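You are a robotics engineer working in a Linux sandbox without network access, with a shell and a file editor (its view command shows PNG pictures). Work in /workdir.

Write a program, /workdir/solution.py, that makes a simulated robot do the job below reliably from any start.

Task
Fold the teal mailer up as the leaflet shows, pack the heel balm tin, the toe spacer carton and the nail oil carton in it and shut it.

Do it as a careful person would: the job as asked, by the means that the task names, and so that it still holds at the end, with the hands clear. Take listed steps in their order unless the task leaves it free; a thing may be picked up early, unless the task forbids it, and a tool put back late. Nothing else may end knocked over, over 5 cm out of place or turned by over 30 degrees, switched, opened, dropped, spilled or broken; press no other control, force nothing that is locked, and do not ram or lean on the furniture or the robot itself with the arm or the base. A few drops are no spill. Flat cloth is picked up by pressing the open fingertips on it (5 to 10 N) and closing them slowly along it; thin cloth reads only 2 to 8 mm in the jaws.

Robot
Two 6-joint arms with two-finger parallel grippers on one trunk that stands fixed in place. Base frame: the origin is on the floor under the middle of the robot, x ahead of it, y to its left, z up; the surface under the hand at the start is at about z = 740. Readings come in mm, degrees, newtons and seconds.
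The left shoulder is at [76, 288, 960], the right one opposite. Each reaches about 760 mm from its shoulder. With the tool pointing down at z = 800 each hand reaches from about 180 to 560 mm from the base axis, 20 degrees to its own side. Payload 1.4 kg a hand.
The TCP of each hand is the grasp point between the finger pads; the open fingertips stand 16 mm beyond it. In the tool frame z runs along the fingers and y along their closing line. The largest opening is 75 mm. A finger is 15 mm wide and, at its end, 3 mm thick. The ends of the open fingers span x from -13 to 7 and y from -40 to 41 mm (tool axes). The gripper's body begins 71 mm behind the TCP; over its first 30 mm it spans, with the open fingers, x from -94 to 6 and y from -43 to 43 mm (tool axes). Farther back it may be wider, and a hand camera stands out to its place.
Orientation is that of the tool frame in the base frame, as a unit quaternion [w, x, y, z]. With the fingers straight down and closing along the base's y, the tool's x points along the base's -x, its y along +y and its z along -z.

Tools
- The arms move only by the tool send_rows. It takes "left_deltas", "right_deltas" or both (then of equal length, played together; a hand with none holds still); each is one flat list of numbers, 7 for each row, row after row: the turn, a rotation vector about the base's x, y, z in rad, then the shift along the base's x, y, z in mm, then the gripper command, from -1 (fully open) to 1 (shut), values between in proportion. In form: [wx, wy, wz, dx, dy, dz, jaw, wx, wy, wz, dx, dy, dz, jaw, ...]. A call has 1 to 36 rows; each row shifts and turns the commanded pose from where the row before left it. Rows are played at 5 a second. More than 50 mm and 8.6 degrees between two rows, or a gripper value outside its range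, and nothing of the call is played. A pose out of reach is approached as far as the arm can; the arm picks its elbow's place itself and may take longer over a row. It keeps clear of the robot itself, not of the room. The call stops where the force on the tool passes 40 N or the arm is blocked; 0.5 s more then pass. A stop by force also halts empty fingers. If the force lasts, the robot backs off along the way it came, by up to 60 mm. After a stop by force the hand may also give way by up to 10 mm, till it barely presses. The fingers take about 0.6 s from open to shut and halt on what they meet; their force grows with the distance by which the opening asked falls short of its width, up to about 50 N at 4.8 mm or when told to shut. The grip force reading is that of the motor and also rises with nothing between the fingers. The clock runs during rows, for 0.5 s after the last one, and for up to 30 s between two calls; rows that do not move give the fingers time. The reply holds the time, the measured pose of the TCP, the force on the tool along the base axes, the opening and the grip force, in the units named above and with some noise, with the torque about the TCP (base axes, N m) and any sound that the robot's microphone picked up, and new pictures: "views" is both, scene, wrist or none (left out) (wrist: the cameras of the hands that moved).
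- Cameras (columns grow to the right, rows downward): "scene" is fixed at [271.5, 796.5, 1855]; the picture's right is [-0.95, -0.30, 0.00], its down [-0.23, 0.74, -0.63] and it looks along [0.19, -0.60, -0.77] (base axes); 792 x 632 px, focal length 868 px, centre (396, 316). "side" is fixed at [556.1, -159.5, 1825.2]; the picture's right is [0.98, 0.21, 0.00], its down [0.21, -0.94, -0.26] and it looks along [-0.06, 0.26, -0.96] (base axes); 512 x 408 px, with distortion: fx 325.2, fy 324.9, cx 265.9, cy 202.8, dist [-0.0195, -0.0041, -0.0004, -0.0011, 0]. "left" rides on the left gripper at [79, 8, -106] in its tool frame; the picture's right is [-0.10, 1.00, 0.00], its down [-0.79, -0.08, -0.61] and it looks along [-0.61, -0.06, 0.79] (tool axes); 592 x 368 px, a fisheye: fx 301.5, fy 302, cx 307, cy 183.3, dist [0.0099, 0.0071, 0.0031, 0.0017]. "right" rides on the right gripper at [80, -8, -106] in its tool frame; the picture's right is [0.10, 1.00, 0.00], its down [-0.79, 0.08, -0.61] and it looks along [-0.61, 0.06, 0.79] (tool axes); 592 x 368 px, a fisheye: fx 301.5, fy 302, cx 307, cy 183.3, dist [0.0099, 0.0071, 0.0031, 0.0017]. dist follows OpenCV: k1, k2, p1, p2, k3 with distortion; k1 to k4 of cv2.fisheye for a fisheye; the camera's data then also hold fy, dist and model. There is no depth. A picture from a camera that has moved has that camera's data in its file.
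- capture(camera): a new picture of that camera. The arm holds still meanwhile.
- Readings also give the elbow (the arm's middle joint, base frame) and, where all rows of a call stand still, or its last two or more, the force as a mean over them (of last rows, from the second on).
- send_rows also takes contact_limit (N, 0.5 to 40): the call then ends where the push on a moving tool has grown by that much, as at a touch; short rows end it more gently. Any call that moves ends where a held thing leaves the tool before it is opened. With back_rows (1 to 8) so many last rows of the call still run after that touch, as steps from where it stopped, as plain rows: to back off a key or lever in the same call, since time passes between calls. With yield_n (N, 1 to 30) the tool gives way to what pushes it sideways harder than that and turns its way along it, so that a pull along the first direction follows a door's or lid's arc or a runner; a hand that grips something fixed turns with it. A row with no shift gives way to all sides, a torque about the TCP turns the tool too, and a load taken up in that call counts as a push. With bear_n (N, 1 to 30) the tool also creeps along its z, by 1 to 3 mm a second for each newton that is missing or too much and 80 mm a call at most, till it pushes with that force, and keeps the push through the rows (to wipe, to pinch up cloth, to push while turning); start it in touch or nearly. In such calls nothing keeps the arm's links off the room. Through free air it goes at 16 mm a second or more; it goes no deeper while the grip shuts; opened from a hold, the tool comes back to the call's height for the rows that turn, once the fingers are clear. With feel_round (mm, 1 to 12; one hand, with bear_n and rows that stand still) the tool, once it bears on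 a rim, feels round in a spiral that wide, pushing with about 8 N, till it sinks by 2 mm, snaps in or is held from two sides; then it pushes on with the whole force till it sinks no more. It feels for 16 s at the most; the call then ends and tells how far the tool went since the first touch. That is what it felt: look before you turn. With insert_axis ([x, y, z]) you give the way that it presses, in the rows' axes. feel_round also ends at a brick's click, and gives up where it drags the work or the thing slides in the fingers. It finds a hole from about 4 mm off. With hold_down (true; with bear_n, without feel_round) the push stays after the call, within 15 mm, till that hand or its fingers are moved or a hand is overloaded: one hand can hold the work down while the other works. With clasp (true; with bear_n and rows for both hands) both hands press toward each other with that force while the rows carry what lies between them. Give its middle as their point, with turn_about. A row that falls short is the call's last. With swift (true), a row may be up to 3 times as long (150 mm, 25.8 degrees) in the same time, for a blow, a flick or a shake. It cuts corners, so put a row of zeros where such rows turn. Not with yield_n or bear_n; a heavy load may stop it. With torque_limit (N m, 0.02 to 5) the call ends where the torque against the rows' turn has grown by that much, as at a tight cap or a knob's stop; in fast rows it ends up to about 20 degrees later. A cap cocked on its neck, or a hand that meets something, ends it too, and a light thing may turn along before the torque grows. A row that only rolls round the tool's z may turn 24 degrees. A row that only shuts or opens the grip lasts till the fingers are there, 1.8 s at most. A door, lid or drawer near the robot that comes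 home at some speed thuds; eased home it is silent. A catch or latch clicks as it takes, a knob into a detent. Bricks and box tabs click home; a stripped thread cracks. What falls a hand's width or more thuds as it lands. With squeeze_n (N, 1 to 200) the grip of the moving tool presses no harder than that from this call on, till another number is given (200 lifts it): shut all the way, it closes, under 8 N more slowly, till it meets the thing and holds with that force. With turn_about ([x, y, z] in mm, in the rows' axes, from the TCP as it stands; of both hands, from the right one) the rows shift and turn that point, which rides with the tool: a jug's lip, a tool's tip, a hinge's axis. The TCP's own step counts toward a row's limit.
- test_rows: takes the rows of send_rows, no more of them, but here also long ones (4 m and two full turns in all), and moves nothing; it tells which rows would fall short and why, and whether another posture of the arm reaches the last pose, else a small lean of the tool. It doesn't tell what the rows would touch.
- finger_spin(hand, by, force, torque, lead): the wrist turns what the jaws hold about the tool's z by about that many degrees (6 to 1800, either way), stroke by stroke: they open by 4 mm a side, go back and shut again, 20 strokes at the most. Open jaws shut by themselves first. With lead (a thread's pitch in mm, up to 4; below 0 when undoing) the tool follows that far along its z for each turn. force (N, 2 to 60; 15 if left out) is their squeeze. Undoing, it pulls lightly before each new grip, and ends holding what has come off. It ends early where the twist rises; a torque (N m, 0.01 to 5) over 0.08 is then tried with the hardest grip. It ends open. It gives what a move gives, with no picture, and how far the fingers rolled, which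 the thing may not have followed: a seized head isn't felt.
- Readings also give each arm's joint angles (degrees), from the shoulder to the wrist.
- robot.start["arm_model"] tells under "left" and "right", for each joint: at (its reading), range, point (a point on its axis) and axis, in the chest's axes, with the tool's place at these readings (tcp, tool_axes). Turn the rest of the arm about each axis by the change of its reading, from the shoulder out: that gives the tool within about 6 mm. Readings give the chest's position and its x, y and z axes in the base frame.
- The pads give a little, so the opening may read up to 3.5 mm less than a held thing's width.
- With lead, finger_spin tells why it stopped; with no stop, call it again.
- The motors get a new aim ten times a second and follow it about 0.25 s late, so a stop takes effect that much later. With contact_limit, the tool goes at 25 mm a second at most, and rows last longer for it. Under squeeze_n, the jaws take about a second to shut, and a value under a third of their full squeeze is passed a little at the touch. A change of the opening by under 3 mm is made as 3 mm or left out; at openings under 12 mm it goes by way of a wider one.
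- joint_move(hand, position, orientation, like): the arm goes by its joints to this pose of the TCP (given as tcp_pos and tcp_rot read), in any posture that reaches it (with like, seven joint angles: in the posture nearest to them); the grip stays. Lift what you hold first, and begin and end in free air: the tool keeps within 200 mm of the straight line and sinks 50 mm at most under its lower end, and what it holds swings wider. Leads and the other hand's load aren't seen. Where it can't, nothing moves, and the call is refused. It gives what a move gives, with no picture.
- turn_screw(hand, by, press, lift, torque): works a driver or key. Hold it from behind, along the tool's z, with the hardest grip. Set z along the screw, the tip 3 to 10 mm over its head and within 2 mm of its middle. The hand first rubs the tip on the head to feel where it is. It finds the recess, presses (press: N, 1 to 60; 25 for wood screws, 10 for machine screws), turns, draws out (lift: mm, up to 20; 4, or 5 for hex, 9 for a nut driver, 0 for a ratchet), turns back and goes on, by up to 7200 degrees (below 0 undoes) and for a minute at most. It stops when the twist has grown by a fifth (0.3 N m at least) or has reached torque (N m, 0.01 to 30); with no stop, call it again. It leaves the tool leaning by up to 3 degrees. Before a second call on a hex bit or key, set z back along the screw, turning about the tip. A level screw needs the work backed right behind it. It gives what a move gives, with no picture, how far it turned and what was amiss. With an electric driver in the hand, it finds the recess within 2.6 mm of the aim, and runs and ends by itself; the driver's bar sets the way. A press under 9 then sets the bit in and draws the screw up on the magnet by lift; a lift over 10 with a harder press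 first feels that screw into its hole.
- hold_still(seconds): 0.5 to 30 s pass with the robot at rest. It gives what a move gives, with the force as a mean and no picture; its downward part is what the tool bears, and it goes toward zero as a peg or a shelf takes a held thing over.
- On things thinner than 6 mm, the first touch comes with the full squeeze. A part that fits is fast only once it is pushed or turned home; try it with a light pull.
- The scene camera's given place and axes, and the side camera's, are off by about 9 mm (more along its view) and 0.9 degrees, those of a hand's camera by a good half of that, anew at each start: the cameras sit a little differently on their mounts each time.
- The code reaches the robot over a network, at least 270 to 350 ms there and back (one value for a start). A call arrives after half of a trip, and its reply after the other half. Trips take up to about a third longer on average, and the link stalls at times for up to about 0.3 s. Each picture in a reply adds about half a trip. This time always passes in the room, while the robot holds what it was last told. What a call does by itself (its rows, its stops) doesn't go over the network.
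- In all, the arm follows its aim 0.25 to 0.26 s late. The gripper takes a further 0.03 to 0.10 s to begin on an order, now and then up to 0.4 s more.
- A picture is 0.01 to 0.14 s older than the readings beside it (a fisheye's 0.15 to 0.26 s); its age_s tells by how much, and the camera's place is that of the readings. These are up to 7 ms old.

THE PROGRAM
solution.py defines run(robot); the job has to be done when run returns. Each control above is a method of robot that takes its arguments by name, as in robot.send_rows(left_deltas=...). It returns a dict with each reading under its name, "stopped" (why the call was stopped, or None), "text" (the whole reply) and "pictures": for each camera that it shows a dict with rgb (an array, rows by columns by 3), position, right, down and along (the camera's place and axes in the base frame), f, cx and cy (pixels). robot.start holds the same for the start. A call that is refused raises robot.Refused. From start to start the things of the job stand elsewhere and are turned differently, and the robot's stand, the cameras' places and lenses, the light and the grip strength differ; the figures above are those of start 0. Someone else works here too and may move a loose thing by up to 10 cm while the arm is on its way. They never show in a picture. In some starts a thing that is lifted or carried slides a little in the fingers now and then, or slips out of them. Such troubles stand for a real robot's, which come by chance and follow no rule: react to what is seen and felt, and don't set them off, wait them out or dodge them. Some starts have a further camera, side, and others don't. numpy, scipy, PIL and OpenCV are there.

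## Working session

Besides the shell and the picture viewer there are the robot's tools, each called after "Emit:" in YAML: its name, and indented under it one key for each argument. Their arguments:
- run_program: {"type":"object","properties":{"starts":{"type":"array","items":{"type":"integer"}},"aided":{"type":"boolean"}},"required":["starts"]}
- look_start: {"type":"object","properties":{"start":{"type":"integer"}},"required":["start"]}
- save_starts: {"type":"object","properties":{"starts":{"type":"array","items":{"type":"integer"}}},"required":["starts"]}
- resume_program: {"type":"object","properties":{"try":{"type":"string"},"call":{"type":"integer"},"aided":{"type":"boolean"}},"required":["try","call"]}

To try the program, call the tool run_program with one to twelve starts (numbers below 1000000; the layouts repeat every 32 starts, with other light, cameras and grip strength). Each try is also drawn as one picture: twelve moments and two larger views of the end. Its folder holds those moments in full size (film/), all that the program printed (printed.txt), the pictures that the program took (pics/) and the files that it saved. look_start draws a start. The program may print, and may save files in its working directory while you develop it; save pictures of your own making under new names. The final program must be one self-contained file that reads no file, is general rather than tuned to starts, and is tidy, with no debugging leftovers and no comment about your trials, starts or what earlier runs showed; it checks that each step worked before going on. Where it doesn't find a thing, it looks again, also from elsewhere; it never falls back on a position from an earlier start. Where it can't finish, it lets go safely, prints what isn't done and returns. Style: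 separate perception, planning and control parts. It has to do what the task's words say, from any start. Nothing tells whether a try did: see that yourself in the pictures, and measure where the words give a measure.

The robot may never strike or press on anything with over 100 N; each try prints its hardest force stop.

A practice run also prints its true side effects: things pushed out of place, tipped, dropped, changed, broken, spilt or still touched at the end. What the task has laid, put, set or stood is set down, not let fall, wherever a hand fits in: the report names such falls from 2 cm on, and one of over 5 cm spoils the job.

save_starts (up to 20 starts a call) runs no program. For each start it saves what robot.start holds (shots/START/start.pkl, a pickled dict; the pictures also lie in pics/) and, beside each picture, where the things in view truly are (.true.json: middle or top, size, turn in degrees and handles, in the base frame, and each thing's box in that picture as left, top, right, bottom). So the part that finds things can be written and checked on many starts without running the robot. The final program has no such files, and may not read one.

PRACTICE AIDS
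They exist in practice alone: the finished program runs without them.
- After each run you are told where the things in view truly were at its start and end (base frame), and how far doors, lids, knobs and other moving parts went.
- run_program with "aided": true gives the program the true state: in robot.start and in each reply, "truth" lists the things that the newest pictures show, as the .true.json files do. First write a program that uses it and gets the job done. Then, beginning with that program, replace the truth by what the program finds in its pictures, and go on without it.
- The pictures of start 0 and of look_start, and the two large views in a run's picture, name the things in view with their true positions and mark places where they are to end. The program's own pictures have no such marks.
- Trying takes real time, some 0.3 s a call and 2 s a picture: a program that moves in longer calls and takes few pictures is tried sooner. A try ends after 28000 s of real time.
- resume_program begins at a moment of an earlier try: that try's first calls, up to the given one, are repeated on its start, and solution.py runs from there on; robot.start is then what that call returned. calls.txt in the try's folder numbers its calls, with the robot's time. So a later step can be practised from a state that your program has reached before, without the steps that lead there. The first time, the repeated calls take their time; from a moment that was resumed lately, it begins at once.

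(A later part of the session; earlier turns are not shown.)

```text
truly, at the end (base frame, mm): teal mailer middle [384.0, 137.0, 741.0], turned -87.0 degrees; heel balm tin middle [360.0, 101.0, 752.0], turned -92.0 degrees; teal mailer inside top [388.0, 138.0, 743.0], turned -87.0 degrees; toe spacer carton middle [371.0, 183.0, 751.0], turned -174.0 degrees; nail oil carton middle [278.0, -162.0, 753.0], turned -145.0 degrees; teal mailer left lid wing middle [444.0, 256.0, 865.0], turned to 1.2 degrees (shut 90.0, open 0.0); teal mailer left wall top middle [378.0, 237.0, 805.0], turned to 84.0 degrees (shut 90.0, open 0.0); teal mailer tuck flap middle [459.0, 142.0, 952.0], turned to -1.1 degrees (shut 90.0, open 0.0); teal mailer left front ear middle [344.0, 235.0, 772.0], turned to 89.5 degrees (shut 90.0, open 0.0); teal mailer left outer wall middle [378.0, 241.0, 773.0], turned to 89.6 degrees (shut 90.0, open 0.0); teal mailer left inner wall middle [378.0, 234.0, 774.0], turned to 95.3 degrees (shut 90.0, open 0.0); teal mailer left back ear middle [412.0, 239.0, 772.0], turned to 89.5 degrees (shut 90.0, open 0.0); teal mailer lid middle [451.0, 141.0, 864.0], turned to -4.3 degrees (shut 90.0, open 0.0); teal mailer front wall middle [322.0, 134.0, 773.0], turned to 89.2 degrees (shut 90.0, open 0.0); teal mailer back wall middle [446.0, 141.0, 773.0], turned to 89.5 degrees (shut 90.0, open 0.0); order board middle [419.0, -99.0, 744.0], turned -70.0 degrees
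truly, parts that move: teal mailer right outer wall turns from 90 (shut) to 0 (open) degrees: 0 at the start, 0 to 90.4 on the way, 89.6 at the end; teal mailer right front ear turns from 90 (shut) to 0 (open) degrees: 0 at the start, -13.8 to 171.3 on the way, 89.5 at the end; teal mailer right wall top turns from 90 (shut) to 0 (open) degrees: 0 at the start, 0 to 97.8 on the way, 86.3 at the end; teal mailer front wall turns from 90 (shut) to 0 (open) degrees: 0 at the start, 0 to 144.5 on the way, 89.2 at the end; teal mailer right back ear turns from 90 (shut) to 0 (open) degrees: 0 at the start, -70.1 to 157.1 on the way, 89.6 at the end; teal mailer right inner wall turns from 90 (shut) to 0 (open) degrees: 0 at the start, 0 to 110 on the way, 93.1 at the end; teal mailer back wall turns from 90 (shut) to 0 (open) degrees: -0 at the start, -0.5 to 161 on the way, 89.5 at the end; teal mailer right lid wing turns from 90 (shut) to 0 (open) degrees: 0 at the start, 0 to 0.1 on the way, 0.1 at the end
stopped
wall 04:21:53 04:52:47 calls 455 time 1044.9 real 1854

start 170: the program ran to its end; ended at 951 s after 418 calls; force stops 0; side effects: pc balm was dropped, not set down; pc spacers was dropped, not set down; pc oil was dropped, not set down; heel balm tin was let fall 9 cm into its place; toe spacer carton was let fall 8 cm into its place; nail oil carton was let fall 7 cm into its place; picture: runs/083_start170/film.png
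truly, at the start (base frame, mm): teal mailer middle [372.0, 156.0, 741.0], turned -103.0 degrees; heel balm tin middle [511.0, -99.0, 756.0], turned 154.0 degrees; teal mailer inside top [375.0, 155.0, 743.0], turned -103.0 degrees; toe spacer carton middle [482.0, -175.0, 756.0], turned 159.0 degrees; nail oil carton middle [456.0, -245.0, 757.0], turned 164.0 degrees; teal mailer front wall middle [281.0, 176.0, 741.0], turned to 0.0 degrees (shut 90.0, open 0.0); teal mailer right front ear middle [254.0, 52.0, 741.0], turned to -0.0 degrees (shut 90.0, open 0.0); teal mailer right outer wall middle [342.0, 24.0, 741.0], turned to 0.0 degrees (shut 90.0, open 0.0); teal mailer right wall top middle [334.0, -10.0, 741.0], turned to 0.0 degrees (shut 90.0, open 0.0); teal mailer back wall middle [462.0, 135.0, 741.0], turned to -0.0 degrees (shut 90.0, open 0.0); teal mailer right inner wall middle [326.0, -43.0, 741.0], turned to 0.0 degrees (shut 90.0, open 0.0); teal mailer right back ear middle [433.0, 11.0, 741.0], turned to 0.0 degrees (shut 90.0, open 0.0); teal mailer left front ear middle [310.0, 300.0, 741.0], turned to -0.0 degrees (shut 90.0, open 0.0); teal mailer left outer wall middle [401.0, 288.0, 741.0], turned to 0.0 degrees (shut 90.0, open 0.0); teal mailer left wall top middle [409.0, 322.0, 741.0], turned to 0.0 degrees (shut 90.0, open 0.0); teal mailer left back ear middle [489.0, 260.0, 741.0], turned to 0.0 degrees (shut 90.0, open 0.0)
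truly, at the end (base frame, mm): teal mailer middle [400.0, 72.0, 741.0], turned -74.0 degrees; heel balm tin middle [382.0, 130.0, 752.0], turned -171.0 degrees; toe spacer carton middle [414.0, 20.0, 751.0], turned -169.0 degrees; nail oil carton middle [410.0, 74.0, 752.0], turned -165.0 degrees; teal mailer left wall top middle [372.0, 169.0, 805.0], turned to 89.2 degrees (shut 90.0, open 0.0); teal mailer left outer wall middle [371.0, 172.0, 773.0], turned to 89.6 degrees (shut 90.0, open 0.0); teal mailer left lid wing middle [375.0, 161.0, 779.0], turned to 90.3 degrees (shut 90.0, open 0.0); teal mailer left back ear middle [404.0, 178.0, 771.0], turned to 89.6 degrees (shut 90.0, open 0.0); teal mailer left inner wall middle [373.0, 165.0, 774.0], turned to 90.2 degrees (shut 90.0, open 0.0); teal mailer left front ear middle [339.0, 159.0, 772.0], turned to 89.5 degrees (shut 90.0, open 0.0); order board middle [483.0, -172.0, 744.0], turned 159.0 degrees; teal mailer lid middle [400.0, 72.0, 802.0], turned to 91.0 degrees (shut 90.0, open 0.0); teal mailer back wall middle [459.0, 89.0, 773.0], turned to 91.1 degrees (shut 90.0, open 0.0); teal mailer tuck flap middle [343.0, 56.0, 772.0], turned to 88.6 degrees (shut 90.0, open 0.0); teal mailer front wall middle [341.0, 55.0, 773.0], turned to 89.3 degrees (shut 90.0, open 0.0); teal mailer right wall top middle [428.0, -24.0, 805.0], turned to 87.8 degrees (shut 90.0, open 0.0)
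truly, parts that move: teal mailer front wall turns from 90 (shut) to 0 (open) degrees: 0 at the start, 0 to 144.4 on the way, 89.3 at the end; teal mailer right front ear turns from 90 (shut) to 0 (open) degrees: -0 at the start, -13.6 to 169.2 on the way, 89.5 at the end; teal mailer right outer wall turns from 90 (shut) to 0 (open) degrees: 0 at the start, 0 to 90.4 on the way, 89.6 at the end; teal mailer right wall top turns from 90 (shut) to 0 (open) degrees: 0 at the start, 0 to 94.2 on the way, 87.8 at the end; teal mailer back wall turns from 90 (shut) to 0 (open) degrees: -0 at the start, -0 to 160 on the way, 91.1 at the end; teal mailer right inner wall turns from 90 (shut) to 0 (open) degrees: 0 at the start, 0 to 111.4 on the way, 91.5 at the end; teal mailer right back ear turns from 90 (shut) to 0 (open) degrees: 0 at the start, -65.5 to 156.6 on the way, 89.5 at the end; teal mailer left front ear turns from 90 (shut) to 0 (open) degrees: -0 at the start, -13.6 to 170.4 on the way, 89.5 at the end
UNDONE []
wall 04:21:53 04:50:56 calls 418 time 949.1 real 1743

start 174: the program ran to its end; ended at 1023 s after 447 calls; force stops 0; side effects: pc balm was dropped, not set down; heel balm tin was let fall 9 cm into its place; toe spacer carton was let fall 2 cm into its place; nail oil carton was let fall 2 cm into its place; picture: runs/083_start174/film.png
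truly, at the start (base frame, mm): teal mailer middle [333.0, 173.0, 741.0], turned -104.0 degrees; heel balm tin middle [294.0, -322.0, 756.0], turned -15.0 degrees; teal mailer inside top [337.0, 172.0, 743.0], turned -104.0 degrees; toe spacer carton middle [307.0, -242.0, 756.0], turned -9.0 degrees; nail oil carton middle [320.0, -168.0, 757.0], turned -4.0 degrees; order board middle [307.0, -245.0, 744.0], turned -9.0 degrees; teal mailer right front ear middle [214.0, 71.0, 741.0], turned to -0.0 degrees (shut 90.0, open 0.0); teal mailer right outer wall middle [301.0, 42.0, 741.0], turned to 0.0 degrees (shut 90.0, open 0.0); teal mailer right wall top middle [293.0, 8.0, 741.0], turned to 0.0 degrees (shut 90.0, open 0.0); teal mailer front wall middle [243.0, 195.0, 741.0], turned to 0.0 degrees (shut 90.0, open 0.0); teal mailer right inner wall middle [285.0, -26.0, 741.0], turned to 0.0 degrees (shut 90.0, open 0.0); teal mailer right back ear middle [392.0, 28.0, 741.0], turned to 0.0 degrees (shut 90.0, open 0.0); teal mailer back wall middle [424.0, 151.0, 741.0], turned to -0.0 degrees (shut 90.0, open 0.0); teal mailer right lid wing middle [486.0, 17.0, 741.0], turned to 0.0 degrees (shut 90.0, open 0.0); teal mailer left front ear middle [274.0, 318.0, 741.0], turned to -0.0 degrees (shut 90.0, open 0.0); teal mailer left outer wall middle [365.0, 304.0, 741.0], turned to 0.0 degrees (shut 90.0, open 0.0)
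truly, at the end (base frame, mm): teal mailer middle [378.0, 81.0, 741.0], turned -88.0 degrees; heel balm tin middle [375.0, 137.0, 752.0], turned -25.0 degrees; toe spacer carton middle [385.0, 26.0, 751.0], turned 7.0 degrees; nail oil carton middle [380.0, 79.0, 752.0], turned 0.0 degrees; teal mailer left wall top middle [374.0, 182.0, 805.0], turned to 89.8 degrees (shut 90.0, open 0.0); teal mailer left outer wall middle [374.0, 185.0, 773.0], turned to 89.6 degrees (shut 90.0, open 0.0); order board middle [307.0, -245.0, 744.0], turned -9.0 degrees; teal mailer left front ear middle [340.0, 180.0, 772.0], turned to 89.5 degrees (shut 90.0, open 0.0); teal mailer left lid wing middle [374.0, 173.0, 781.0], turned to 91.3 degrees (shut 90.0, open 0.0); teal mailer left inner wall middle [374.0, 178.0, 774.0], turned to 89.5 degrees (shut 90.0, open 0.0); teal mailer left back ear middle [408.0, 183.0, 771.0], turned to 89.6 degrees (shut 90.0, open 0.0); teal mailer lid middle [379.0, 81.0, 804.0], turned to 89.5 degrees (shut 90.0, open 0.0); teal mailer tuck flap middle [320.0, 79.0, 775.0], turned to 90.1 degrees (shut 90.0, open 0.0); teal mailer front wall middle [317.0, 79.0, 773.0], turned to 89.3 degrees (shut 90.0, open 0.0); teal mailer back wall middle [439.0, 84.0, 773.0], turned to 90.9 degrees (shut 90.0, open 0.0); teal mailer right wall top middle [383.0, -19.0, 805.0], turned to 83.0 degrees (shut 90.0, open 0.0)
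truly, parts that move: teal mailer right front ear turns from 90 (shut) to 0 (open) degrees: -0 at the start, -13.5 to 168.8 on the way, 89.5 at the end; teal mailer right outer wall turns from 90 (shut) to 0 (open) degrees: 0 at the start, 0 to 90.4 on the way, 89.6 at the end; teal mailer right wall top turns from 90 (shut) to 0 (open) degrees: 0 at the start, 0 to 83.9 on the way, 83 at the end; teal mailer front wall turns from 90 (shut) to 0 (open) degrees: 0 at the start, 0 to 144.4 on the way, 89.3 at the end; teal mailer right inner wall turns from 90 (shut) to 0 (open) degrees: 0 at the start, 0 to 110 on the way, 96.3 at the end; teal mailer right back ear turns from 90 (shut) to 0 (open) degrees: 0 at the start, -69.8 to 156.7 on the way, 89.5 at the end; teal mailer back wall turns from 90 (shut) to 0 (open) degrees: -0 at the start, -0.4 to 160.9 on the way, 90.9 at the end; teal mailer right lid wing turns from 90 (shut) to 0 (open) degrees: 0 at the start, 0 to 172 on the way, 91.3 at the end
UNDONE []
wall 04:21:28 04:52:35 calls 447 time 1020.5 real 1867

start 177: the program ran to its end; ended at 463 s after 211 calls; force stops 1, the hardest at 40 N; side effects: parcel is still touched; parcel front is still touched; picture: runs/083_start177/film.png
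truly, at the start (base frame, mm): teal mailer middle [461.0, 253.0, 741.0], turned -126.0 degrees; heel balm tin middle [540.0, -80.0, 756.0], turned 113.0 degrees; teal mailer inside top [464.0, 250.0, 743.0], turned -126.0 degrees; toe spacer carton middle [468.0, -118.0, 756.0], turned 118.0 degrees; nail oil carton middle [402.0, -153.0, 757.0], turned 123.0 degrees; teal mailer right front ear middle [312.0, 203.0, 741.0], turned to -0.0 degrees (shut 90.0, open 0.0); teal mailer right wall top middle [362.0, 115.0, 741.0], turned to 0.0 degrees (shut 90.0, open 0.0); teal mailer right outer wall middle [382.0, 143.0, 741.0], turned to 0.0 degrees (shut 90.0, open 0.0); teal mailer right inner wall middle [342.0, 87.0, 741.0], turned to 0.0 degrees (shut 90.0, open 0.0); teal mailer front wall middle [385.0, 307.0, 741.0], turned to 0.0 degrees (shut 90.0, open 0.0); teal mailer right back ear middle [461.0, 96.0, 741.0], turned to 0.0 degrees (shut 90.0, open 0.0); teal mailer back wall middle [536.0, 198.0, 741.0], turned to -0.0 degrees (shut 90.0, open 0.0); teal mailer right lid wing middle [544.0, 51.0, 741.0], turned to 0.0 degrees (shut 90.0, open 0.0); teal mailer left front ear middle [460.0, 410.0, 741.0], turned to -0.0 degrees (shut 90.0, open 0.0); teal mailer left outer wall middle [539.0, 362.0, 741.0], turned to 0.0 degrees (shut 90.0, open 0.0); teal mailer lid middle [610.0, 145.0, 741.0], turned to 0.0 degrees (shut 90.0, open 0.0)
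truly, at the end (base frame, mm): teal mailer middle [417.0, 138.0, 741.0], turned -3.0 degrees; heel balm tin middle [540.0, -80.0, 756.0], turned 113.0 degrees; teal mailer inside top [417.0, 142.0, 743.0], turned -3.0 degrees; toe spacer carton middle [468.0, -118.0, 756.0], turned 118.0 degrees; nail oil carton middle [402.0, -153.0, 757.0], turned 123.0 degrees; teal mailer front wall middle [413.0, 56.0, 765.0], turned to 48.2 degrees (shut 90.0, open 0.0); teal mailer left front ear middle [286.0, 62.0, 764.0], turned to -1.1 degrees (shut 90.0, open 0.0); teal mailer left outer wall middle [282.0, 144.0, 742.0], turned to 0.4 degrees (shut 90.0, open 0.0); teal mailer back wall middle [421.0, 231.0, 742.0], turned to 0.4 degrees (shut 90.0, open 0.0); teal mailer left wall top middle [247.0, 146.0, 742.0], turned to -0.0 degrees (shut 90.0, open 0.0); teal mailer right front ear middle [540.0, 51.0, 764.0], turned to -1.1 degrees (shut 90.0, open 0.0); teal mailer right outer wall middle [552.0, 132.0, 742.0], turned to 0.1 degrees (shut 90.0, open 0.0); teal mailer left back ear middle [294.0, 236.0, 742.0], turned to 0.6 degrees (shut 90.0, open 0.0); teal mailer left inner wall middle [213.0, 147.0, 742.0], turned to -0.0 degrees (shut 90.0, open 0.0); teal mailer right wall top middle [586.0, 131.0, 742.0], turned to -0.0 degrees (shut 90.0, open 0.0); teal mailer right back ear middle [548.0, 224.0, 742.0], turned to 0.2 degrees (shut 90.0, open 0.0)
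truly, parts that move: teal mailer right front ear turns from 90 (shut) to 0 (open) degrees: -0 at the start, -11.9 to -0 on the way, -1.1 at the end; teal mailer right wall top turns from 90 (shut) to 0 (open) degrees: 0 at the start, -0.1 to 0 on the way, -0 at the end; teal mailer right outer wall turns from 90 (shut) to 0 (open) degrees: 0 at the start, 0 to 2.9 on the way, 0.1 at the end; teal mailer right inner wall turns from 90 (shut) to 0 (open) degrees: 0 at the start, 0 to 0 on the way, -0 at the end; teal mailer front wall turns from 90 (shut) to 0 (open) degrees: 0 at the start, 0 to 140.6 on the way, 48.2 at the end; teal mailer right back ear turns from 90 (shut) to 0 (open) degrees: 0 at the start, 0 to 0.2 on the way, 0.2 at the end; teal mailer back wall turns from 90 (shut) to 0 (open) degrees: -0 at the start, -0 to 16.2 on the way, 0.4 at the end; teal mailer right lid wing turns from 90 (shut) to 0 (open) degrees: 0 at the start, 0 to 0.6 on the way, 0.6 at the end
fold up the front wall: the left arm was stopped: stopped in row 12 (left hand): the force on the tool passed its limit at 40 N (the readings are from after the stop); the commanded pose is now the measured one
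stopped
wall 04:21:28 04:34:36 calls 211 time 461.4 real 788

start 180: the program ran to its end; ended at 1048 s after 466 calls; force stops 0; side effects: pc oil was dropped, not set down; nail oil carton was let fall 13 cm into its place; picture: runs/083_start180/film.png
truly, at the start (base frame, mm): teal mailer middle [365.0, -18.0, 741.0], turned -123.0 degrees; heel balm tin middle [386.0, -336.0, 756.0], turned 82.0 degrees; teal mailer inside top [368.0, -20.0, 743.0], turned -123.0 degrees; toe spacer carton middle [305.0, -332.0, 756.0], turned 88.0 degrees; nail oil carton middle [230.0, -328.0, 757.0], turned 93.0 degrees; order board middle [308.0, -332.0, 744.0], turned 87.0 degrees; teal mailer front wall middle [287.0, 33.0, 741.0], turned to 0.0 degrees (shut 90.0, open 0.0); teal mailer right front ear middle [218.0, -74.0, 741.0], turned to -0.0 degrees (shut 90.0, open 0.0); teal mailer right outer wall middle [291.0, -131.0, 741.0], turned to 0.0 degrees (shut 90.0, open 0.0); teal mailer right wall top middle [272.0, -160.0, 741.0], turned to 0.0 degrees (shut 90.0, open 0.0); teal mailer right back ear middle [372.0, -175.0, 741.0], turned to 0.0 degrees (shut 90.0, open 0.0); teal mailer right inner wall middle [253.0, -189.0, 741.0], turned to 0.0 degrees (shut 90.0, open 0.0); teal mailer right lid wing middle [457.0, -216.0, 741.0], turned to 0.0 degrees (shut 90.0, open 0.0); teal mailer back wall middle [443.0, -69.0, 741.0], turned to -0.0 degrees (shut 90.0, open 0.0); teal mailer left front ear middle [358.0, 139.0, 741.0], turned to -0.0 degrees (shut 90.0, open 0.0); teal mailer left outer wall middle [439.0, 95.0, 741.0], turned to 0.0 degrees (shut 90.0, open 0.0)
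truly, at the end (base frame, mm): teal mailer middle [365.0, 98.0, 741.0], turned -83.0 degrees; heel balm tin middle [355.0, 155.0, 752.0], turned 94.0 degrees; teal mailer inside top [369.0, 99.0, 743.0], turned -83.0 degrees; toe spacer carton middle [378.0, 44.0, 751.0], turned 8.0 degrees; nail oil carton middle [358.0, 91.0, 752.0], turned 8.0 degrees; order board middle [308.0, -332.0, 744.0], turned 87.0 degrees; teal mailer left wall top middle [353.0, 198.0, 805.0], turned to 89.7 degrees (shut 90.0, open 0.0); teal mailer left outer wall middle [352.0, 201.0, 773.0], turned to 89.6 degrees (shut 90.0, open 0.0); teal mailer left front ear middle [318.0, 193.0, 772.0], turned to 89.5 degrees (shut 90.0, open 0.0); teal mailer left lid wing middle [354.0, 189.0, 779.0], turned to 91.2 degrees (shut 90.0, open 0.0); teal mailer left inner wall middle [353.0, 194.0, 774.0], turned to 89.7 degrees (shut 90.0, open 0.0); teal mailer left back ear middle [386.0, 202.0, 771.0], turned to 89.6 degrees (shut 90.0, open 0.0); teal mailer lid middle [365.0, 98.0, 802.0], turned to 91.0 degrees (shut 90.0, open 0.0); teal mailer front wall middle [303.0, 91.0, 773.0], turned to 89.2 degrees (shut 90.0, open 0.0); teal mailer tuck flap middle [306.0, 91.0, 772.0], turned to 88.6 degrees (shut 90.0, open 0.0); teal mailer back wall middle [425.0, 106.0, 773.0], turned to 91.2 degrees (shut 90.0, open 0.0)
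truly, parts that move: teal mailer front wall turns from 90 (shut) to 0 (open) degrees: 0 at the start, 0 to 145.3 on the way, 89.2 at the end; teal mailer right front ear turns from 90 (shut) to 0 (open) degrees: -0 at the start, -15.1 to 167.1 on the way, 89.5 at the end; teal mailer right outer wall turns from 90 (shut) to 0 (open) degrees: 0 at the start, 0 to 90.4 on the way, 89.6 at the end; teal mailer right wall top turns from 90 (shut) to 0 (open) degrees: 0 at the start, 0 to 98.1 on the way, 86.1 at the end; teal mailer right back ear turns from 90 (shut) to 0 (open) degrees: 0 at the start, -55.9 to 155.5 on the way, 89.5 at the end; teal mailer right inner wall turns from 90 (shut) to 0 (open) degrees: 0 at the start, 0 to 109.7 on the way, 93.2 at the end; teal mailer right lid wing turns from 90 (shut) to 0 (open) degrees: 0 at the start, 0 to 172 on the way, 90.8 at the end; teal mailer back wall turns from 90 (shut) to 0 (open) degrees: -0 at the start, -0 to 157.1 on the way, 91.2 at the end
UNDONE []
wall 04:22:13 04:54:26 calls 466 time 1045.9 real 1933

start 181: the program ran to its end; ended at 1096 s after 477 calls; force stops 0; side effects: pc oil was dropped, not set down; nail oil carton was let fall 7 cm into its place; picture: runs/083_start181/film.png
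truly, at the start (base frame, mm): teal mailer middle [465.0, 248.0, 741.0], turned -66.0 degrees; heel balm tin middle [559.0, -85.0, 756.0], turned 98.0 degrees; teal mailer inside top [468.0, 250.0, 743.0], turned -66.0 degrees; toe spacer carton middle [480.0, -104.0, 756.0], turned 104.0 degrees; nail oil carton middle [407.0, -121.0, 757.0], turned 109.0 degrees; teal mailer front wall middle [380.0, 211.0, 741.0], turned to 0.0 degrees (shut 90.0, open 0.0); teal mailer left front ear middle [329.0, 328.0, 741.0], turned to -0.0 degrees (shut 90.0, open 0.0); teal mailer left outer wall middle [410.0, 372.0, 741.0], turned to 0.0 degrees (shut 90.0, open 0.0); teal mailer right front ear middle [433.0, 95.0, 741.0], turned to -0.0 degrees (shut 90.0, open 0.0); teal mailer left wall top middle [396.0, 404.0, 741.0], turned to 0.0 degrees (shut 90.0, open 0.0); teal mailer right outer wall middle [520.0, 125.0, 741.0], turned to 0.0 degrees (shut 90.0, open 0.0); teal mailer left inner wall middle [382.0, 435.0, 741.0], turned to 0.0 degrees (shut 90.0, open 0.0); teal mailer back wall middle [550.0, 286.0, 741.0], turned to -0.0 degrees (shut 90.0, open 0.0); teal mailer left back ear middle [497.0, 402.0, 741.0], turned to 0.0 degrees (shut 90.0, open 0.0); teal mailer right wall top middle [534.0, 93.0, 741.0], turned to 0.0 degrees (shut 90.0, open 0.0); teal mailer right back ear middle [600.0, 169.0, 741.0], turned to 0.0 degrees (shut 90.0, open 0.0)
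truly, at the end (base frame, mm): teal mailer middle [390.0, 95.0, 741.0], turned -88.0 degrees; heel balm tin middle [399.0, 145.0, 752.0], turned 96.0 degrees; teal mailer inside top [394.0, 95.0, 743.0], turned -88.0 degrees; toe spacer carton middle [395.0, 42.0, 751.0], turned -175.0 degrees; nail oil carton middle [396.0, 90.0, 752.0], turned -178.0 degrees; teal mailer left wall top middle [386.0, 195.0, 805.0], turned to 85.2 degrees (shut 90.0, open 0.0); teal mailer left outer wall middle [386.0, 198.0, 773.0], turned to 89.6 degrees (shut 90.0, open 0.0); teal mailer left lid wing middle [386.0, 187.0, 780.0], turned to 89.1 degrees (shut 90.0, open 0.0); teal mailer left inner wall middle [386.0, 191.0, 774.0], turned to 94.1 degrees (shut 90.0, open 0.0); teal mailer left back ear middle [420.0, 196.0, 771.0], turned to 89.6 degrees (shut 90.0, open 0.0); teal mailer lid middle [390.0, 95.0, 804.0], turned to 89.8 degrees (shut 90.0, open 0.0); teal mailer tuck flap middle [331.0, 92.0, 774.0], turned to 89.8 degrees (shut 90.0, open 0.0); teal mailer front wall middle [328.0, 92.0, 773.0], turned to 89.3 degrees (shut 90.0, open 0.0); teal mailer back wall middle [451.0, 97.0, 773.0], turned to 91.1 degrees (shut 90.0, open 0.0); teal mailer right wall top middle [394.0, -5.0, 805.0], turned to 87.7 degrees (shut 90.0, open 0.0); teal mailer right lid wing middle [393.0, 3.0, 780.0], turned to 91.3 degrees (shut 90.0, open 0.0)
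truly, parts that move: teal mailer front wall turns from 90 (shut) to 0 (open) degrees: 0 at the start, 0 to 143.8 on the way, 89.3 at the end; teal mailer left front ear turns from 90 (shut) to 0 (open) degrees: -0 at the start, -12.6 to 165.9 on the way, 89.5 at the end; teal mailer left outer wall turns from 90 (shut) to 0 (open) degrees: 0 at the start, 0 to 90.4 on the way, 89.6 at the end; teal mailer right front ear turns from 90 (shut) to 0 (open) degrees: -0 at the start, -12.6 to 170.5 on the way, 89.5 at the end; teal mailer left wall top turns from 90 (shut) to 0 (open) degrees: 0 at the start, 0 to 98.1 on the way, 85.2 at the end; teal mailer right outer wall turns from 90 (shut) to 0 (open) degrees: 0 at the start, 0 to 90.4 on the way, 89.6 at the end; teal mailer left inner wall turns from 90 (shut) to 0 (open) degrees: 0 at the start, 0 to 109.5 on the way, 94.1 at the end; teal mailer back wall turns from 90 (shut) to 0 (open) degrees: -0 at the start, -0.1 to 160.6 on the way, 91.1 at the end
UNDONE []
wall 04:21:28 04:54:17 calls 477 time 1094.2 real 1969

start 182: the program ran to its end; ended at 815 s after 336 calls; force stops 0; side effects: none; picture: runs/083_start182/film.png
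truly, at the start (base frame, mm): teal mailer middle [457.0, 189.0, 741.0], turned -89.0 degrees; heel balm tin middle [759.0, -187.0, 756.0], turned 65.0 degrees; teal mailer inside top [461.0, 189.0, 743.0], turned -89.0 degrees; toe spacer carton middle [683.0, -160.0, 756.0], turned 71.0 degrees; nail oil carton middle [612.0, -135.0, 757.0], turned 76.0 degrees; teal mailer front wall middle [364.0, 187.0, 741.0], turned to 0.0 degrees (shut 90.0, open 0.0); teal mailer right front ear middle [368.0, 60.0, 741.0], turned to 0.0 degrees (shut 90.0, open 0.0); teal mailer left front ear middle [363.0, 315.0, 741.0], turned to 0.0 degrees (shut 90.0, open 0.0); teal mailer right outer wall middle [460.0, 54.0, 741.0], turned to 0.0 degrees (shut 90.0, open 0.0); teal mailer left outer wall middle [454.0, 324.0, 741.0], turned to 0.0 degrees (shut 90.0, open 0.0); teal mailer right wall top middle [460.0, 19.0, 741.0], turned to 0.0 degrees (shut 90.0, open 0.0); teal mailer left wall top middle [454.0, 359.0, 741.0], turned to 0.0 degrees (shut 90.0, open 0.0); teal mailer right inner wall middle [461.0, -15.0, 741.0], turned to 0.0 degrees (shut 90.0, open 0.0); teal mailer back wall middle [550.0, 191.0, 741.0], turned to -0.0 degrees (shut 90.0, open 0.0); teal mailer left inner wall middle [453.0, 393.0, 741.0], turned to 0.0 degrees (shut 90.0, open 0.0); teal mailer right back ear middle [551.0, 64.0, 741.0], turned to 0.0 degrees (shut 90.0, open 0.0)
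truly, at the end (base frame, mm): teal mailer middle [429.0, 71.0, 741.0], turned -91.0 degrees; heel balm tin middle [758.0, -188.0, 756.0], turned 65.0 degrees; teal mailer inside top [433.0, 71.0, 743.0], turned -91.0 degrees; toe spacer carton middle [691.0, -157.0, 756.0], turned 71.0 degrees; nail oil carton middle [609.0, -135.0, 757.0], turned 74.0 degrees; teal mailer left lid wing middle [496.0, 186.0, 865.0], turned to 1.2 degrees (shut 90.0, open 0.0); teal mailer left wall top middle [430.0, 171.0, 805.0], turned to 81.9 degrees (shut 90.0, open 0.0); teal mailer left front ear middle [396.0, 172.0, 772.0], turned to 89.5 degrees (shut 90.0, open 0.0); teal mailer left outer wall middle [430.0, 175.0, 773.0], turned to 89.6 degrees (shut 90.0, open 0.0); teal mailer left inner wall middle [430.0, 168.0, 774.0], turned to 97.4 degrees (shut 90.0, open 0.0); teal mailer left back ear middle [465.0, 171.0, 772.0], turned to 89.5 degrees (shut 90.0, open 0.0); teal mailer tuck flap middle [502.0, 70.0, 952.0], turned to -1.3 degrees (shut 90.0, open 0.0); teal mailer lid middle [495.0, 70.0, 864.0], turned to -2.9 degrees (shut 90.0, open 0.0); teal mailer front wall middle [367.0, 72.0, 773.0], turned to 89.7 degrees (shut 90.0, open 0.0); teal mailer right lid wing middle [494.0, -45.0, 865.0], turned to 0.3 degrees (shut 90.0, open 0.0); teal mailer back wall middle [491.0, 70.0, 773.0], turned to 89.1 degrees (shut 90.0, open 0.0)
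truly, parts that move: teal mailer front wall turns from 90 (shut) to 0 (open) degrees: 0 at the start, 0 to 144 on the way, 89.7 at the end; teal mailer right front ear turns from 90 (shut) to 0 (open) degrees: 0 at the start, -12.9 to 166.1 on the way, 89.5 at the end; teal mailer left front ear turns from 90 (shut) to 0 (open) degrees: 0 at the start, -12.8 to 165.3 on the way, 89.5 at the end; teal mailer right outer wall turns from 90 (shut) to 0 (open) degrees: 0 at the start, 0 to 90.3 on the way, 89.6 at the end; teal mailer left outer wall turns from 90 (shut) to 0 (open) degrees: 0 at the start, -0.5 to 90.4 on the way, 89.6 at the end; teal mailer right wall top turns from 90 (shut) to 0 (open) degrees: 0 at the start, 0 to 93.5 on the way, 86.7 at the end; teal mailer left wall top turns from 90 (shut) to 0 (open) degrees: 0 at the start, 0 to 98.2 on the way, 81.9 at the end; teal mailer right inner wall turns from 90 (shut) to 0 (open) degrees: 0 at the start, 0 to 110.2 on the way, 92.6 at the end
stopped
wall 04:22:13 04:46:42 calls 336 time 813.6 real 1469

start 186: the program ran to its end; ended at 962 s after 416 calls; force stops 0; side effects: pc oil was dropped, not set down; nail oil carton was let fall 12 cm into its place; picture: runs/083_start186/film.png
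truly, at the start (base frame, mm): teal mailer middle [391.0, 235.0, 741.0], turned -85.0 degrees; heel balm tin middle [248.0, -282.0, 756.0], turned -70.0 degrees; teal mailer inside top [395.0, 235.0, 743.0], turned -85.0 degrees; toe spacer carton middle [321.0, -247.0, 756.0], turned -64.0 degrees; nail oil carton middle [389.0, -215.0, 757.0], turned -59.0 degrees; teal mailer right front ear middle [311.0, 100.0, 741.0], turned to -0.0 degrees (shut 90.0, open 0.0); teal mailer front wall middle [299.0, 226.0, 741.0], turned to 0.0 degrees (shut 90.0, open 0.0); teal mailer right outer wall middle [403.0, 101.0, 741.0], turned to 0.0 degrees (shut 90.0, open 0.0); teal mailer right wall top middle [407.0, 66.0, 741.0], turned to 0.0 degrees (shut 90.0, open 0.0); teal mailer right inner wall middle [410.0, 32.0, 741.0], turned to 0.0 degrees (shut 90.0, open 0.0); teal mailer right back ear middle [494.0, 117.0, 741.0], turned to 0.0 degrees (shut 90.0, open 0.0); teal mailer back wall middle [484.0, 244.0, 741.0], turned to -0.0 degrees (shut 90.0, open 0.0); teal mailer left front ear middle [288.0, 353.0, 741.0], turned to -0.0 degrees (shut 90.0, open 0.0); order board middle [318.0, -248.0, 744.0], turned -64.0 degrees; teal mailer left outer wall middle [378.0, 369.0, 741.0], turned to 0.0 degrees (shut 90.0, open 0.0); teal mailer right lid wing middle [586.0, 137.0, 741.0], turned to 0.0 degrees (shut 90.0, open 0.0)
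truly, at the end (base frame, mm): teal mailer middle [389.0, 82.0, 741.0], turned -85.0 degrees; heel balm tin middle [382.0, 128.0, 752.0], turned -103.0 degrees; toe spacer carton middle [385.0, 29.0, 751.0], turned -178.0 degrees; nail oil carton middle [384.0, 14.0, 769.0], turned -4.0 degrees; teal mailer left wall top middle [381.0, 182.0, 805.0], turned to 80.7 degrees (shut 90.0, open 0.0); order board middle [318.0, -248.0, 744.0], turned -64.0 degrees; teal mailer left outer wall middle [380.0, 185.0, 773.0], turned to 89.6 degrees (shut 90.0, open 0.0); teal mailer left front ear middle [346.0, 179.0, 772.0], turned to 89.5 degrees (shut 90.0, open 0.0); teal mailer left lid wing middle [381.0, 174.0, 779.0], turned to 89.1 degrees (shut 90.0, open 0.0); teal mailer left inner wall middle [381.0, 178.0, 775.0], turned to 98.6 degrees (shut 90.0, open 0.0); teal mailer left back ear middle [414.0, 185.0, 771.0], turned to 89.6 degrees (shut 90.0, open 0.0); teal mailer lid middle [389.0, 82.0, 802.0], turned to 91.0 degrees (shut 90.0, open 0.0); teal mailer front wall middle [327.0, 77.0, 773.0], turned to 89.2 degrees (shut 90.0, open 0.0); teal mailer tuck flap middle [330.0, 77.0, 772.0], turned to 88.6 degrees (shut 90.0, open 0.0); teal mailer back wall middle [449.0, 87.0, 773.0], turned to 91.2 degrees (shut 90.0, open 0.0); teal mailer right wall top middle [397.0, -18.0, 805.0], turned to 82.2 degrees (shut 90.0, open 0.0)
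truly, parts that move: teal mailer right front ear turns from 90 (shut) to 0 (open) degrees: -0 at the start, -13.7 to 168.1 on the way, 89.5 at the end; teal mailer front wall turns from 90 (shut) to 0 (open) degrees: 0 at the start, 0 to 144.5 on the way, 89.2 at the end; teal mailer right outer wall turns from 90 (shut) to 0 (open) degrees: 0 at the start, 0 to 90.3 on the way, 89.6 at the end; teal mailer right wall top turns from 90 (shut) to 0 (open) degrees: 0 at the start, 0 to 94.2 on the way, 82.2 at the end; teal mailer right inner wall turns from 90 (shut) to 0 (open) degrees: 0 at the start, 0 to 110 on the way, 97.1 at the end; teal mailer right back ear turns from 90 (shut) to 0 (open) degrees: 0 at the start, -57.2 to 152.2 on the way, 89.5 at the end; teal mailer back wall turns from 90 (shut) to 0 (open) degrees: -0 at the start, -0.1 to 157.4 on the way, 91.2 at the end; teal mailer left front ear turns from 90 (shut) to 0 (open) degrees: -0 at the start, -13.7 to 167.1 on the way, 89.5 at the end
UNDONE []
wall 04:21:28 04:50:44 calls 416 time 959.8 real 1755
```

```bash
cd /workdir && ls runs | tail -15 && wc -l src/*.py && cat runs/083_start177/trace.txt | cut -c1-220 | head -150
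```

```text
078_start134
079_start139
080_start134
081_start139
082_start139
083_start164
083_start166
083_start168
083_start170
083_start174
083_start177
083_start180
083_start181
083_start182
083_start186
   100 src/10_geom.py
   116 src/20_arm.py
   147 src/30_mailer.py
   265 src/40_sight.py
   133 src/42_sight2.py
   163 src/44_things.py
   349 src/50_plan.py
    69 src/52_places.py
   471 src/55_moves.py
   216 src/56_moves2.py
   287 src/60_control.py
   346 src/70_job.py
     7 src/90_main.py
  2669 total
# find the things @0 t=0 real=10
      ~1 travel l at [-163 8 271] short [4 1 -3] w 75.0
      ~2 travel r at [251 -584 271] short [-1 -0 -1] w 75.0
   [5] look lr 0.94 [461 253 -36] err [-5 9 1]  
   [5] spot True heel [540 -75 11] roll 0 bot 8 q 0.50 true [540 -80 756] 113.0 tilt 0
   [5] spot True toe  [468 -109 -255] roll 0 bot 8 q 0.43 true [468 -118 756] 118.0 tilt 0
   [5] spot True nail [399 -139 -244] roll 0 bot 8 q 0.41 true [402 -153 757] 123.0 tilt 0
   board [467 -107 -151] q 0.55
ASIDE
   [8] look lr 0.94 [461 253 -36] err [-5 8 1]  
# fold up the front wall @8 t=9 real=35
 = pry_up Lik=10@26/32 lean=18 along=-50 tilt=45 left camera=-1 level=3 
      ~9 travel l at [-65 -50 38] short [2 0 4] w 75.0
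   [11] look l 0.96 [461 253 -36] err [-5 8 1]  
      ~12 move l at [-64 -50 38] short [5 2 6] w 75.0
      ~13 move l at [-64 -50 3] short [7 3 -1] w 74.8
      ~14 move l at [-64 -50 28] short [-4 -0 1] w 75.0
      ~15 move l at [-59 -50 3] short [6 2 -0] w 74.5
      ~16 move l at [-59 -50 3] short [6 3 -2] w 65.5
      ~17 move l at [-59 -50 3] short [6 3 -3] w 62.5
      ~18 move l at [-59 -50 3] short [6 4 -4] w 60.5
      ~19 move l at [-59 -50 38] short [-1 -1 1] w 74.5
      ~20 move l at [-64 -50 38] short [-1 1 0] w 74.5
      ~21 move l at [-67 -50 3] short [7 4 -0] w 74.2
      ~22 move l at [-67 -50 28] short [-1 1 1] w 74.5
      ~23 move l at [-61 -50 3] short [6 3 -0] w 74.2
      ~24 move l at [-61 -50 3] short [7 3 -2] w 63.2
      ~25 move l at [-61 -50 3] short [5 4 -3] w 63.0
      ~26 move l at [-61 -50 3] short [4 4 -4] w 58.5
      ~27 move l at [-61 -50 38] short [-2 -2 0] w 74.8
      ~28 travel l at [-163 8 271] short [-2 1 -0] w 74.8
   [31] look lr 0.96 [458 254 -36] err [-5 9 1] fr=24(+0) 
# fold up the front wall @31 t=75 real=131
 = carry Lik=2@32/33 REFUSED lean=5 along=-61 tilt=5 left camera=1 [415 140 89]
 = carry Rik=12@0/29 lean=-6 along=-61 tilt=13 left camera=1 [424 208 58]
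      ~32 travel l at [-136 -61 42] short [-0 0 -0] w 63.0
   [34] look l 0.97 [458 254 -36] err [-5 10 1]  
   TEXT 35 ['stopped in row 12 (left hand): the force on the tool passed its limit at 40 N (the readings are from after the stop); the commanded pose is now the measured one']
      ~35 move l at [-56 -43 30] short [0 0 0] w 2.2
fold up the front wall: the left arm was stopped: stopped in row 12 (left hand): the force on the tool passed its limit at 40 N (the readings are from after the stop); the commanded pose is now the measured one
      ~36 move l at [-56 -43 30] short [25 10 14] w 26.2
      ~37 move l at [-73 -51 96] short [34 11 17] w 26.2
      ~39 travel l at [-159 6 271] short [30 16 21] w 26.2
   [42] look lr 0.97 moved[15 -12 -2] [473 242 -38] err [-5 10 1] fr=31(+1) 
# fold up the front wall @42 t=104 real=170
 = carry Lik=2@32/33 REFUSED lean=7 along=-70 tilt=5 left camera=1 [415 140 89]
 = carry Lik=10@0/29 lean=-6 along=-61 tilt=13 left camera=1 [409 205 57]
      ~44 travel l at [-132 -61 49] short [23 12 10] w 63.2
   [46] look l 0.96 [473 242 -38] err [-5 10 1]  
      ~47 move l at [-109 -61 1] short [-25 -7 -14] w 2.0
      ~48 move l at [-70 -61 30] short [2 -3 6] w 2.0
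      ~49 move l at [-63 -61 31] short [3 -3 7] w 2.0
      ~50 move l at [-63 -61 31] short [8 -25 6] w 2.0
      ~51 move l at [-68 -61 30] short [9 -24 6] w 2.0
      ~52 move l at [-70 -61 85] short [14 -17 19] w 58.5
      ~54 travel l at [86 154 271] short [3 -24 13] w 58.5
   [57] look lr 0.97 moved[-23 15 3] [391 211 60] err [-5 10 1] fr=51(-4) 
# fold up the front wall @57 t=142 real=248
 = carry Rik=11@0/25 lean=10 along=0 tilt=13 left camera=1 [415 140 89]
      ~59 travel l at [-122 -0 62] short [18 -7 17] w 55.5
   [61] look l 0.96 [391 211 60] err [-4 10 0]  
      ~62 move l at [-93 -0 5] short [-0 -0 5] w 2.0
      ~63 move l at [-67 0 18] short [9 0 14] w 2.0
      ~64 move l at [-63 0 19] short [9 -0 15] w 2.0
      ~65 move l at [-63 0 19] short [-2 -14 15] w 2.0
      ~66 move l at [-65 0 18] short [-2 -15 14] w 2.0
      ~67 move l at [-70 -0 85] short [2 -20 27] w 53.2
      ~69 travel l at [220 92 271] short [-12 -21 14] w 53.2
   [72] look lr 0.94 moved[-9 13 -1] [409 144 88] err [-3 10 0]  
# fold up the front wall @72 t=172 real=292
 = set_front_wall Rik=11@0/25 lean=4 along=45 tilt=20 left camera=1 angle=150 
      ~74 travel l at [-123 45 62] short [17 -17 23] w 43.2
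   [76] look l 0.96 [409 144 88] err [-3 10 0]  
      ~77 move l at [-92 45 18] short [-7 -12 14] w 2.2
      ~78 move l at [-73 45 29] short [2 -10 21] w 2.2
      ~79 move l at [-36 45 16] short [6 3 -16] w 3.8
      ~80 move l at [-67 45 30] short [4 -6 22] w 2.0
      ~81 move l at [-66 45 85] short [7 -11 24] w 24.2
      ~83 travel l at [206 85 271] short [-16 -20 16] w 24.2
   [86] look lr 0.95 [415 136 87] err [-3 11 1]  TILT 1
# fold up the back wall @86 t=204 real=351
 = pin_for_lid Rbox=7@2/7 u=-20 v=27 lean_u=-40 lean_v=10 camera=84 
      ~87 travel r at [-20 27 38] short [-4 -4 1] w 0.0
   [89] look r 0.94 [415 137 87] err [-4 9 0] fr=78(+1) TILT 1
      ~90 move r at [-20 27 3] short [3 -6 3] w 0.0
      ~91 move r at [-20 27 3] short [7 -5 3] w 0.0
 = lift_lid Lbox=13@13/21 lean=0 azimuth=185 gently=6 
      ~93 travel l at [244 111 30] short [-19 5 24] w 45.2
   [95] look l 0.92 [415 136 87] err [-4 9 0] fr=51(-0) 
      ~96 move l at [230 110 1] short [-30 10 0] w 46.0
      ~97 move l at [227 110 55] short [-10 10 6] w 45.2
      ~98 move l at [241 111 95] short [-14 12 -2] w 45.2
      ~100 travel l at [212 93 271] short [-11 -11 2] w 45.2
   [103] look lr 0.95 [415 137 88] err [-4 9 0]  
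# fold up the back wall @103 t=241 real=409
 = lift_lid Lbox=14@13/21 lean=0 azimuth=185 gently=6 
      ~105 travel l at [244 111 30] short [-15 18 12] w 45.2
   [107] look l 0.96 [415 137 88] err [-5 8 0]  
      ~108 move l at [230 110 1] short [-16 19 -2] w 45.8
      ~109 move l at [227 110 55] short [-1 18 2] w 45.2
      ~110 move l at [241 111 95] short [-1 14 -5] w 45.2
      ~112 travel l at [213 93 271] short [2 -13 -8] w 45.2
   [115] look lr 0.95 [416 137 87] err [-4 8 0]  
# fold up the back wall @115 t=266 real=447
 = lift_lid Lbox=14@13/21 lean=0 azimuth=185 gently=8 
      ~117 travel l at [244 111 30] short [-4 25 9] w 45.2
   [119] look l 0.96 [416 137 87] err [-5 8 0]  
      ~120 move l at [230 110 1] short [-22 20 -1] w 46.0
      ~121 move l at [227 110 55] short [-3 17 3] w 45.2
      ~122 move l at [241 111 95] short [-4 18 -3] w 45.2
      ~124 travel l at [213 93 271] short [-3 -12 -7] w 45.2
   [127] look lr 0.94 [416 137 87] err [-4 8 0]  
# fold up the back wall @127 t=290 real=487
 = lift_lid Lbox=13@13/21 lean=0 azimuth=185 gently=8 
      ~129 travel l at [244 111 30] short [-5 25 10] w 45.2
   [131] look l 0.95 [416 137 87] err [-5 8 0]  
      ~132 move l at [230 110 1] short [-21 24 -2] w 46.0
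      ~133 move l at [227 110 55] short [-0 21 4] w 45.2
      ~134 move l at [241 111 95] short [-5 23 -8] w 45.2
      ~136 travel l at [213 94 271] short [-2 -11 -7] w 45.2
   [139] look lr 0.95 [416 137 87] err [-4 8 0]  
# fold up the back wall @139 t=315 real=529
 = lift_lid Lbox=13@13/21 lean=0 azimuth=185 gently=10 
      ~141 travel l at [244 111 30] short [-5 30 10] w 45.2
   [143] look l 0.96 [416 137 87] err [-5 7 0]  
      ~144 move l at [230 110 1] short [-17 20 -1] w 45.8
      ~145 move l at [227 110 55] short [1 19 3] w 45.2
      ~146 move l at [241 111 95] short [1 17 -5] w 45.2
      ~148 travel l at [213 94 271] short [1 -8 -6] w 45.2
   [151] look lr 0.93 [416 137 87] err [-4 8 0]  
# fold up the back wall @151 t=339 real=570
 = lift_lid Lbox=13@13/21 lean=0 azimuth=185 gently=10 
      ~153 travel l at [244 111 30] short [-6 22 13] w 45.2
   [155] look l 0.95 [416 137 87] err [-4 8 0]  
      ~156 move l at [230 110 1] short [-18 19 -1] w 46.0
      ~157 move l at [227 110 55] short [0 19 2] w 45.2
      ~158 move l at [241 111 95] short [1 17 -6] w 45.2
      ~160 travel l at [212 94 271] short [1 -9 -8] w 45.2
   [163] look lr 0.94 [416 138 87] err [-4 8 0]  
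# fold up the back wall @163 t=364 real=609
 = lift_lid Lbox=13@13/21 lean=0 azimuth=185 gently=10 
      ~165 travel l at [244 111 30] short [-3 22 13] w 45.2
   [167] look l 0.96 [416 138 87] err [-4 8 0]  
      ~168 move l at [230 110 1] short [-15 19 -2] w 45.8
      ~169 move l at [227 110 55] short [-1 18 2] w 45.2
      ~170 move l at [241 111 95] short [-3 18 -3] w 45.2
      ~172 travel l at [212 95 271] short [0 -9 -6] w 45.2
   [175] look lr 0.95 [416 138 88] err [-4 8 0]  
# fold up the back wall @175 t=388 real=648
 = lift_lid Lbox=13@13/21 lean=0 azimuth=185 gently=10 
```

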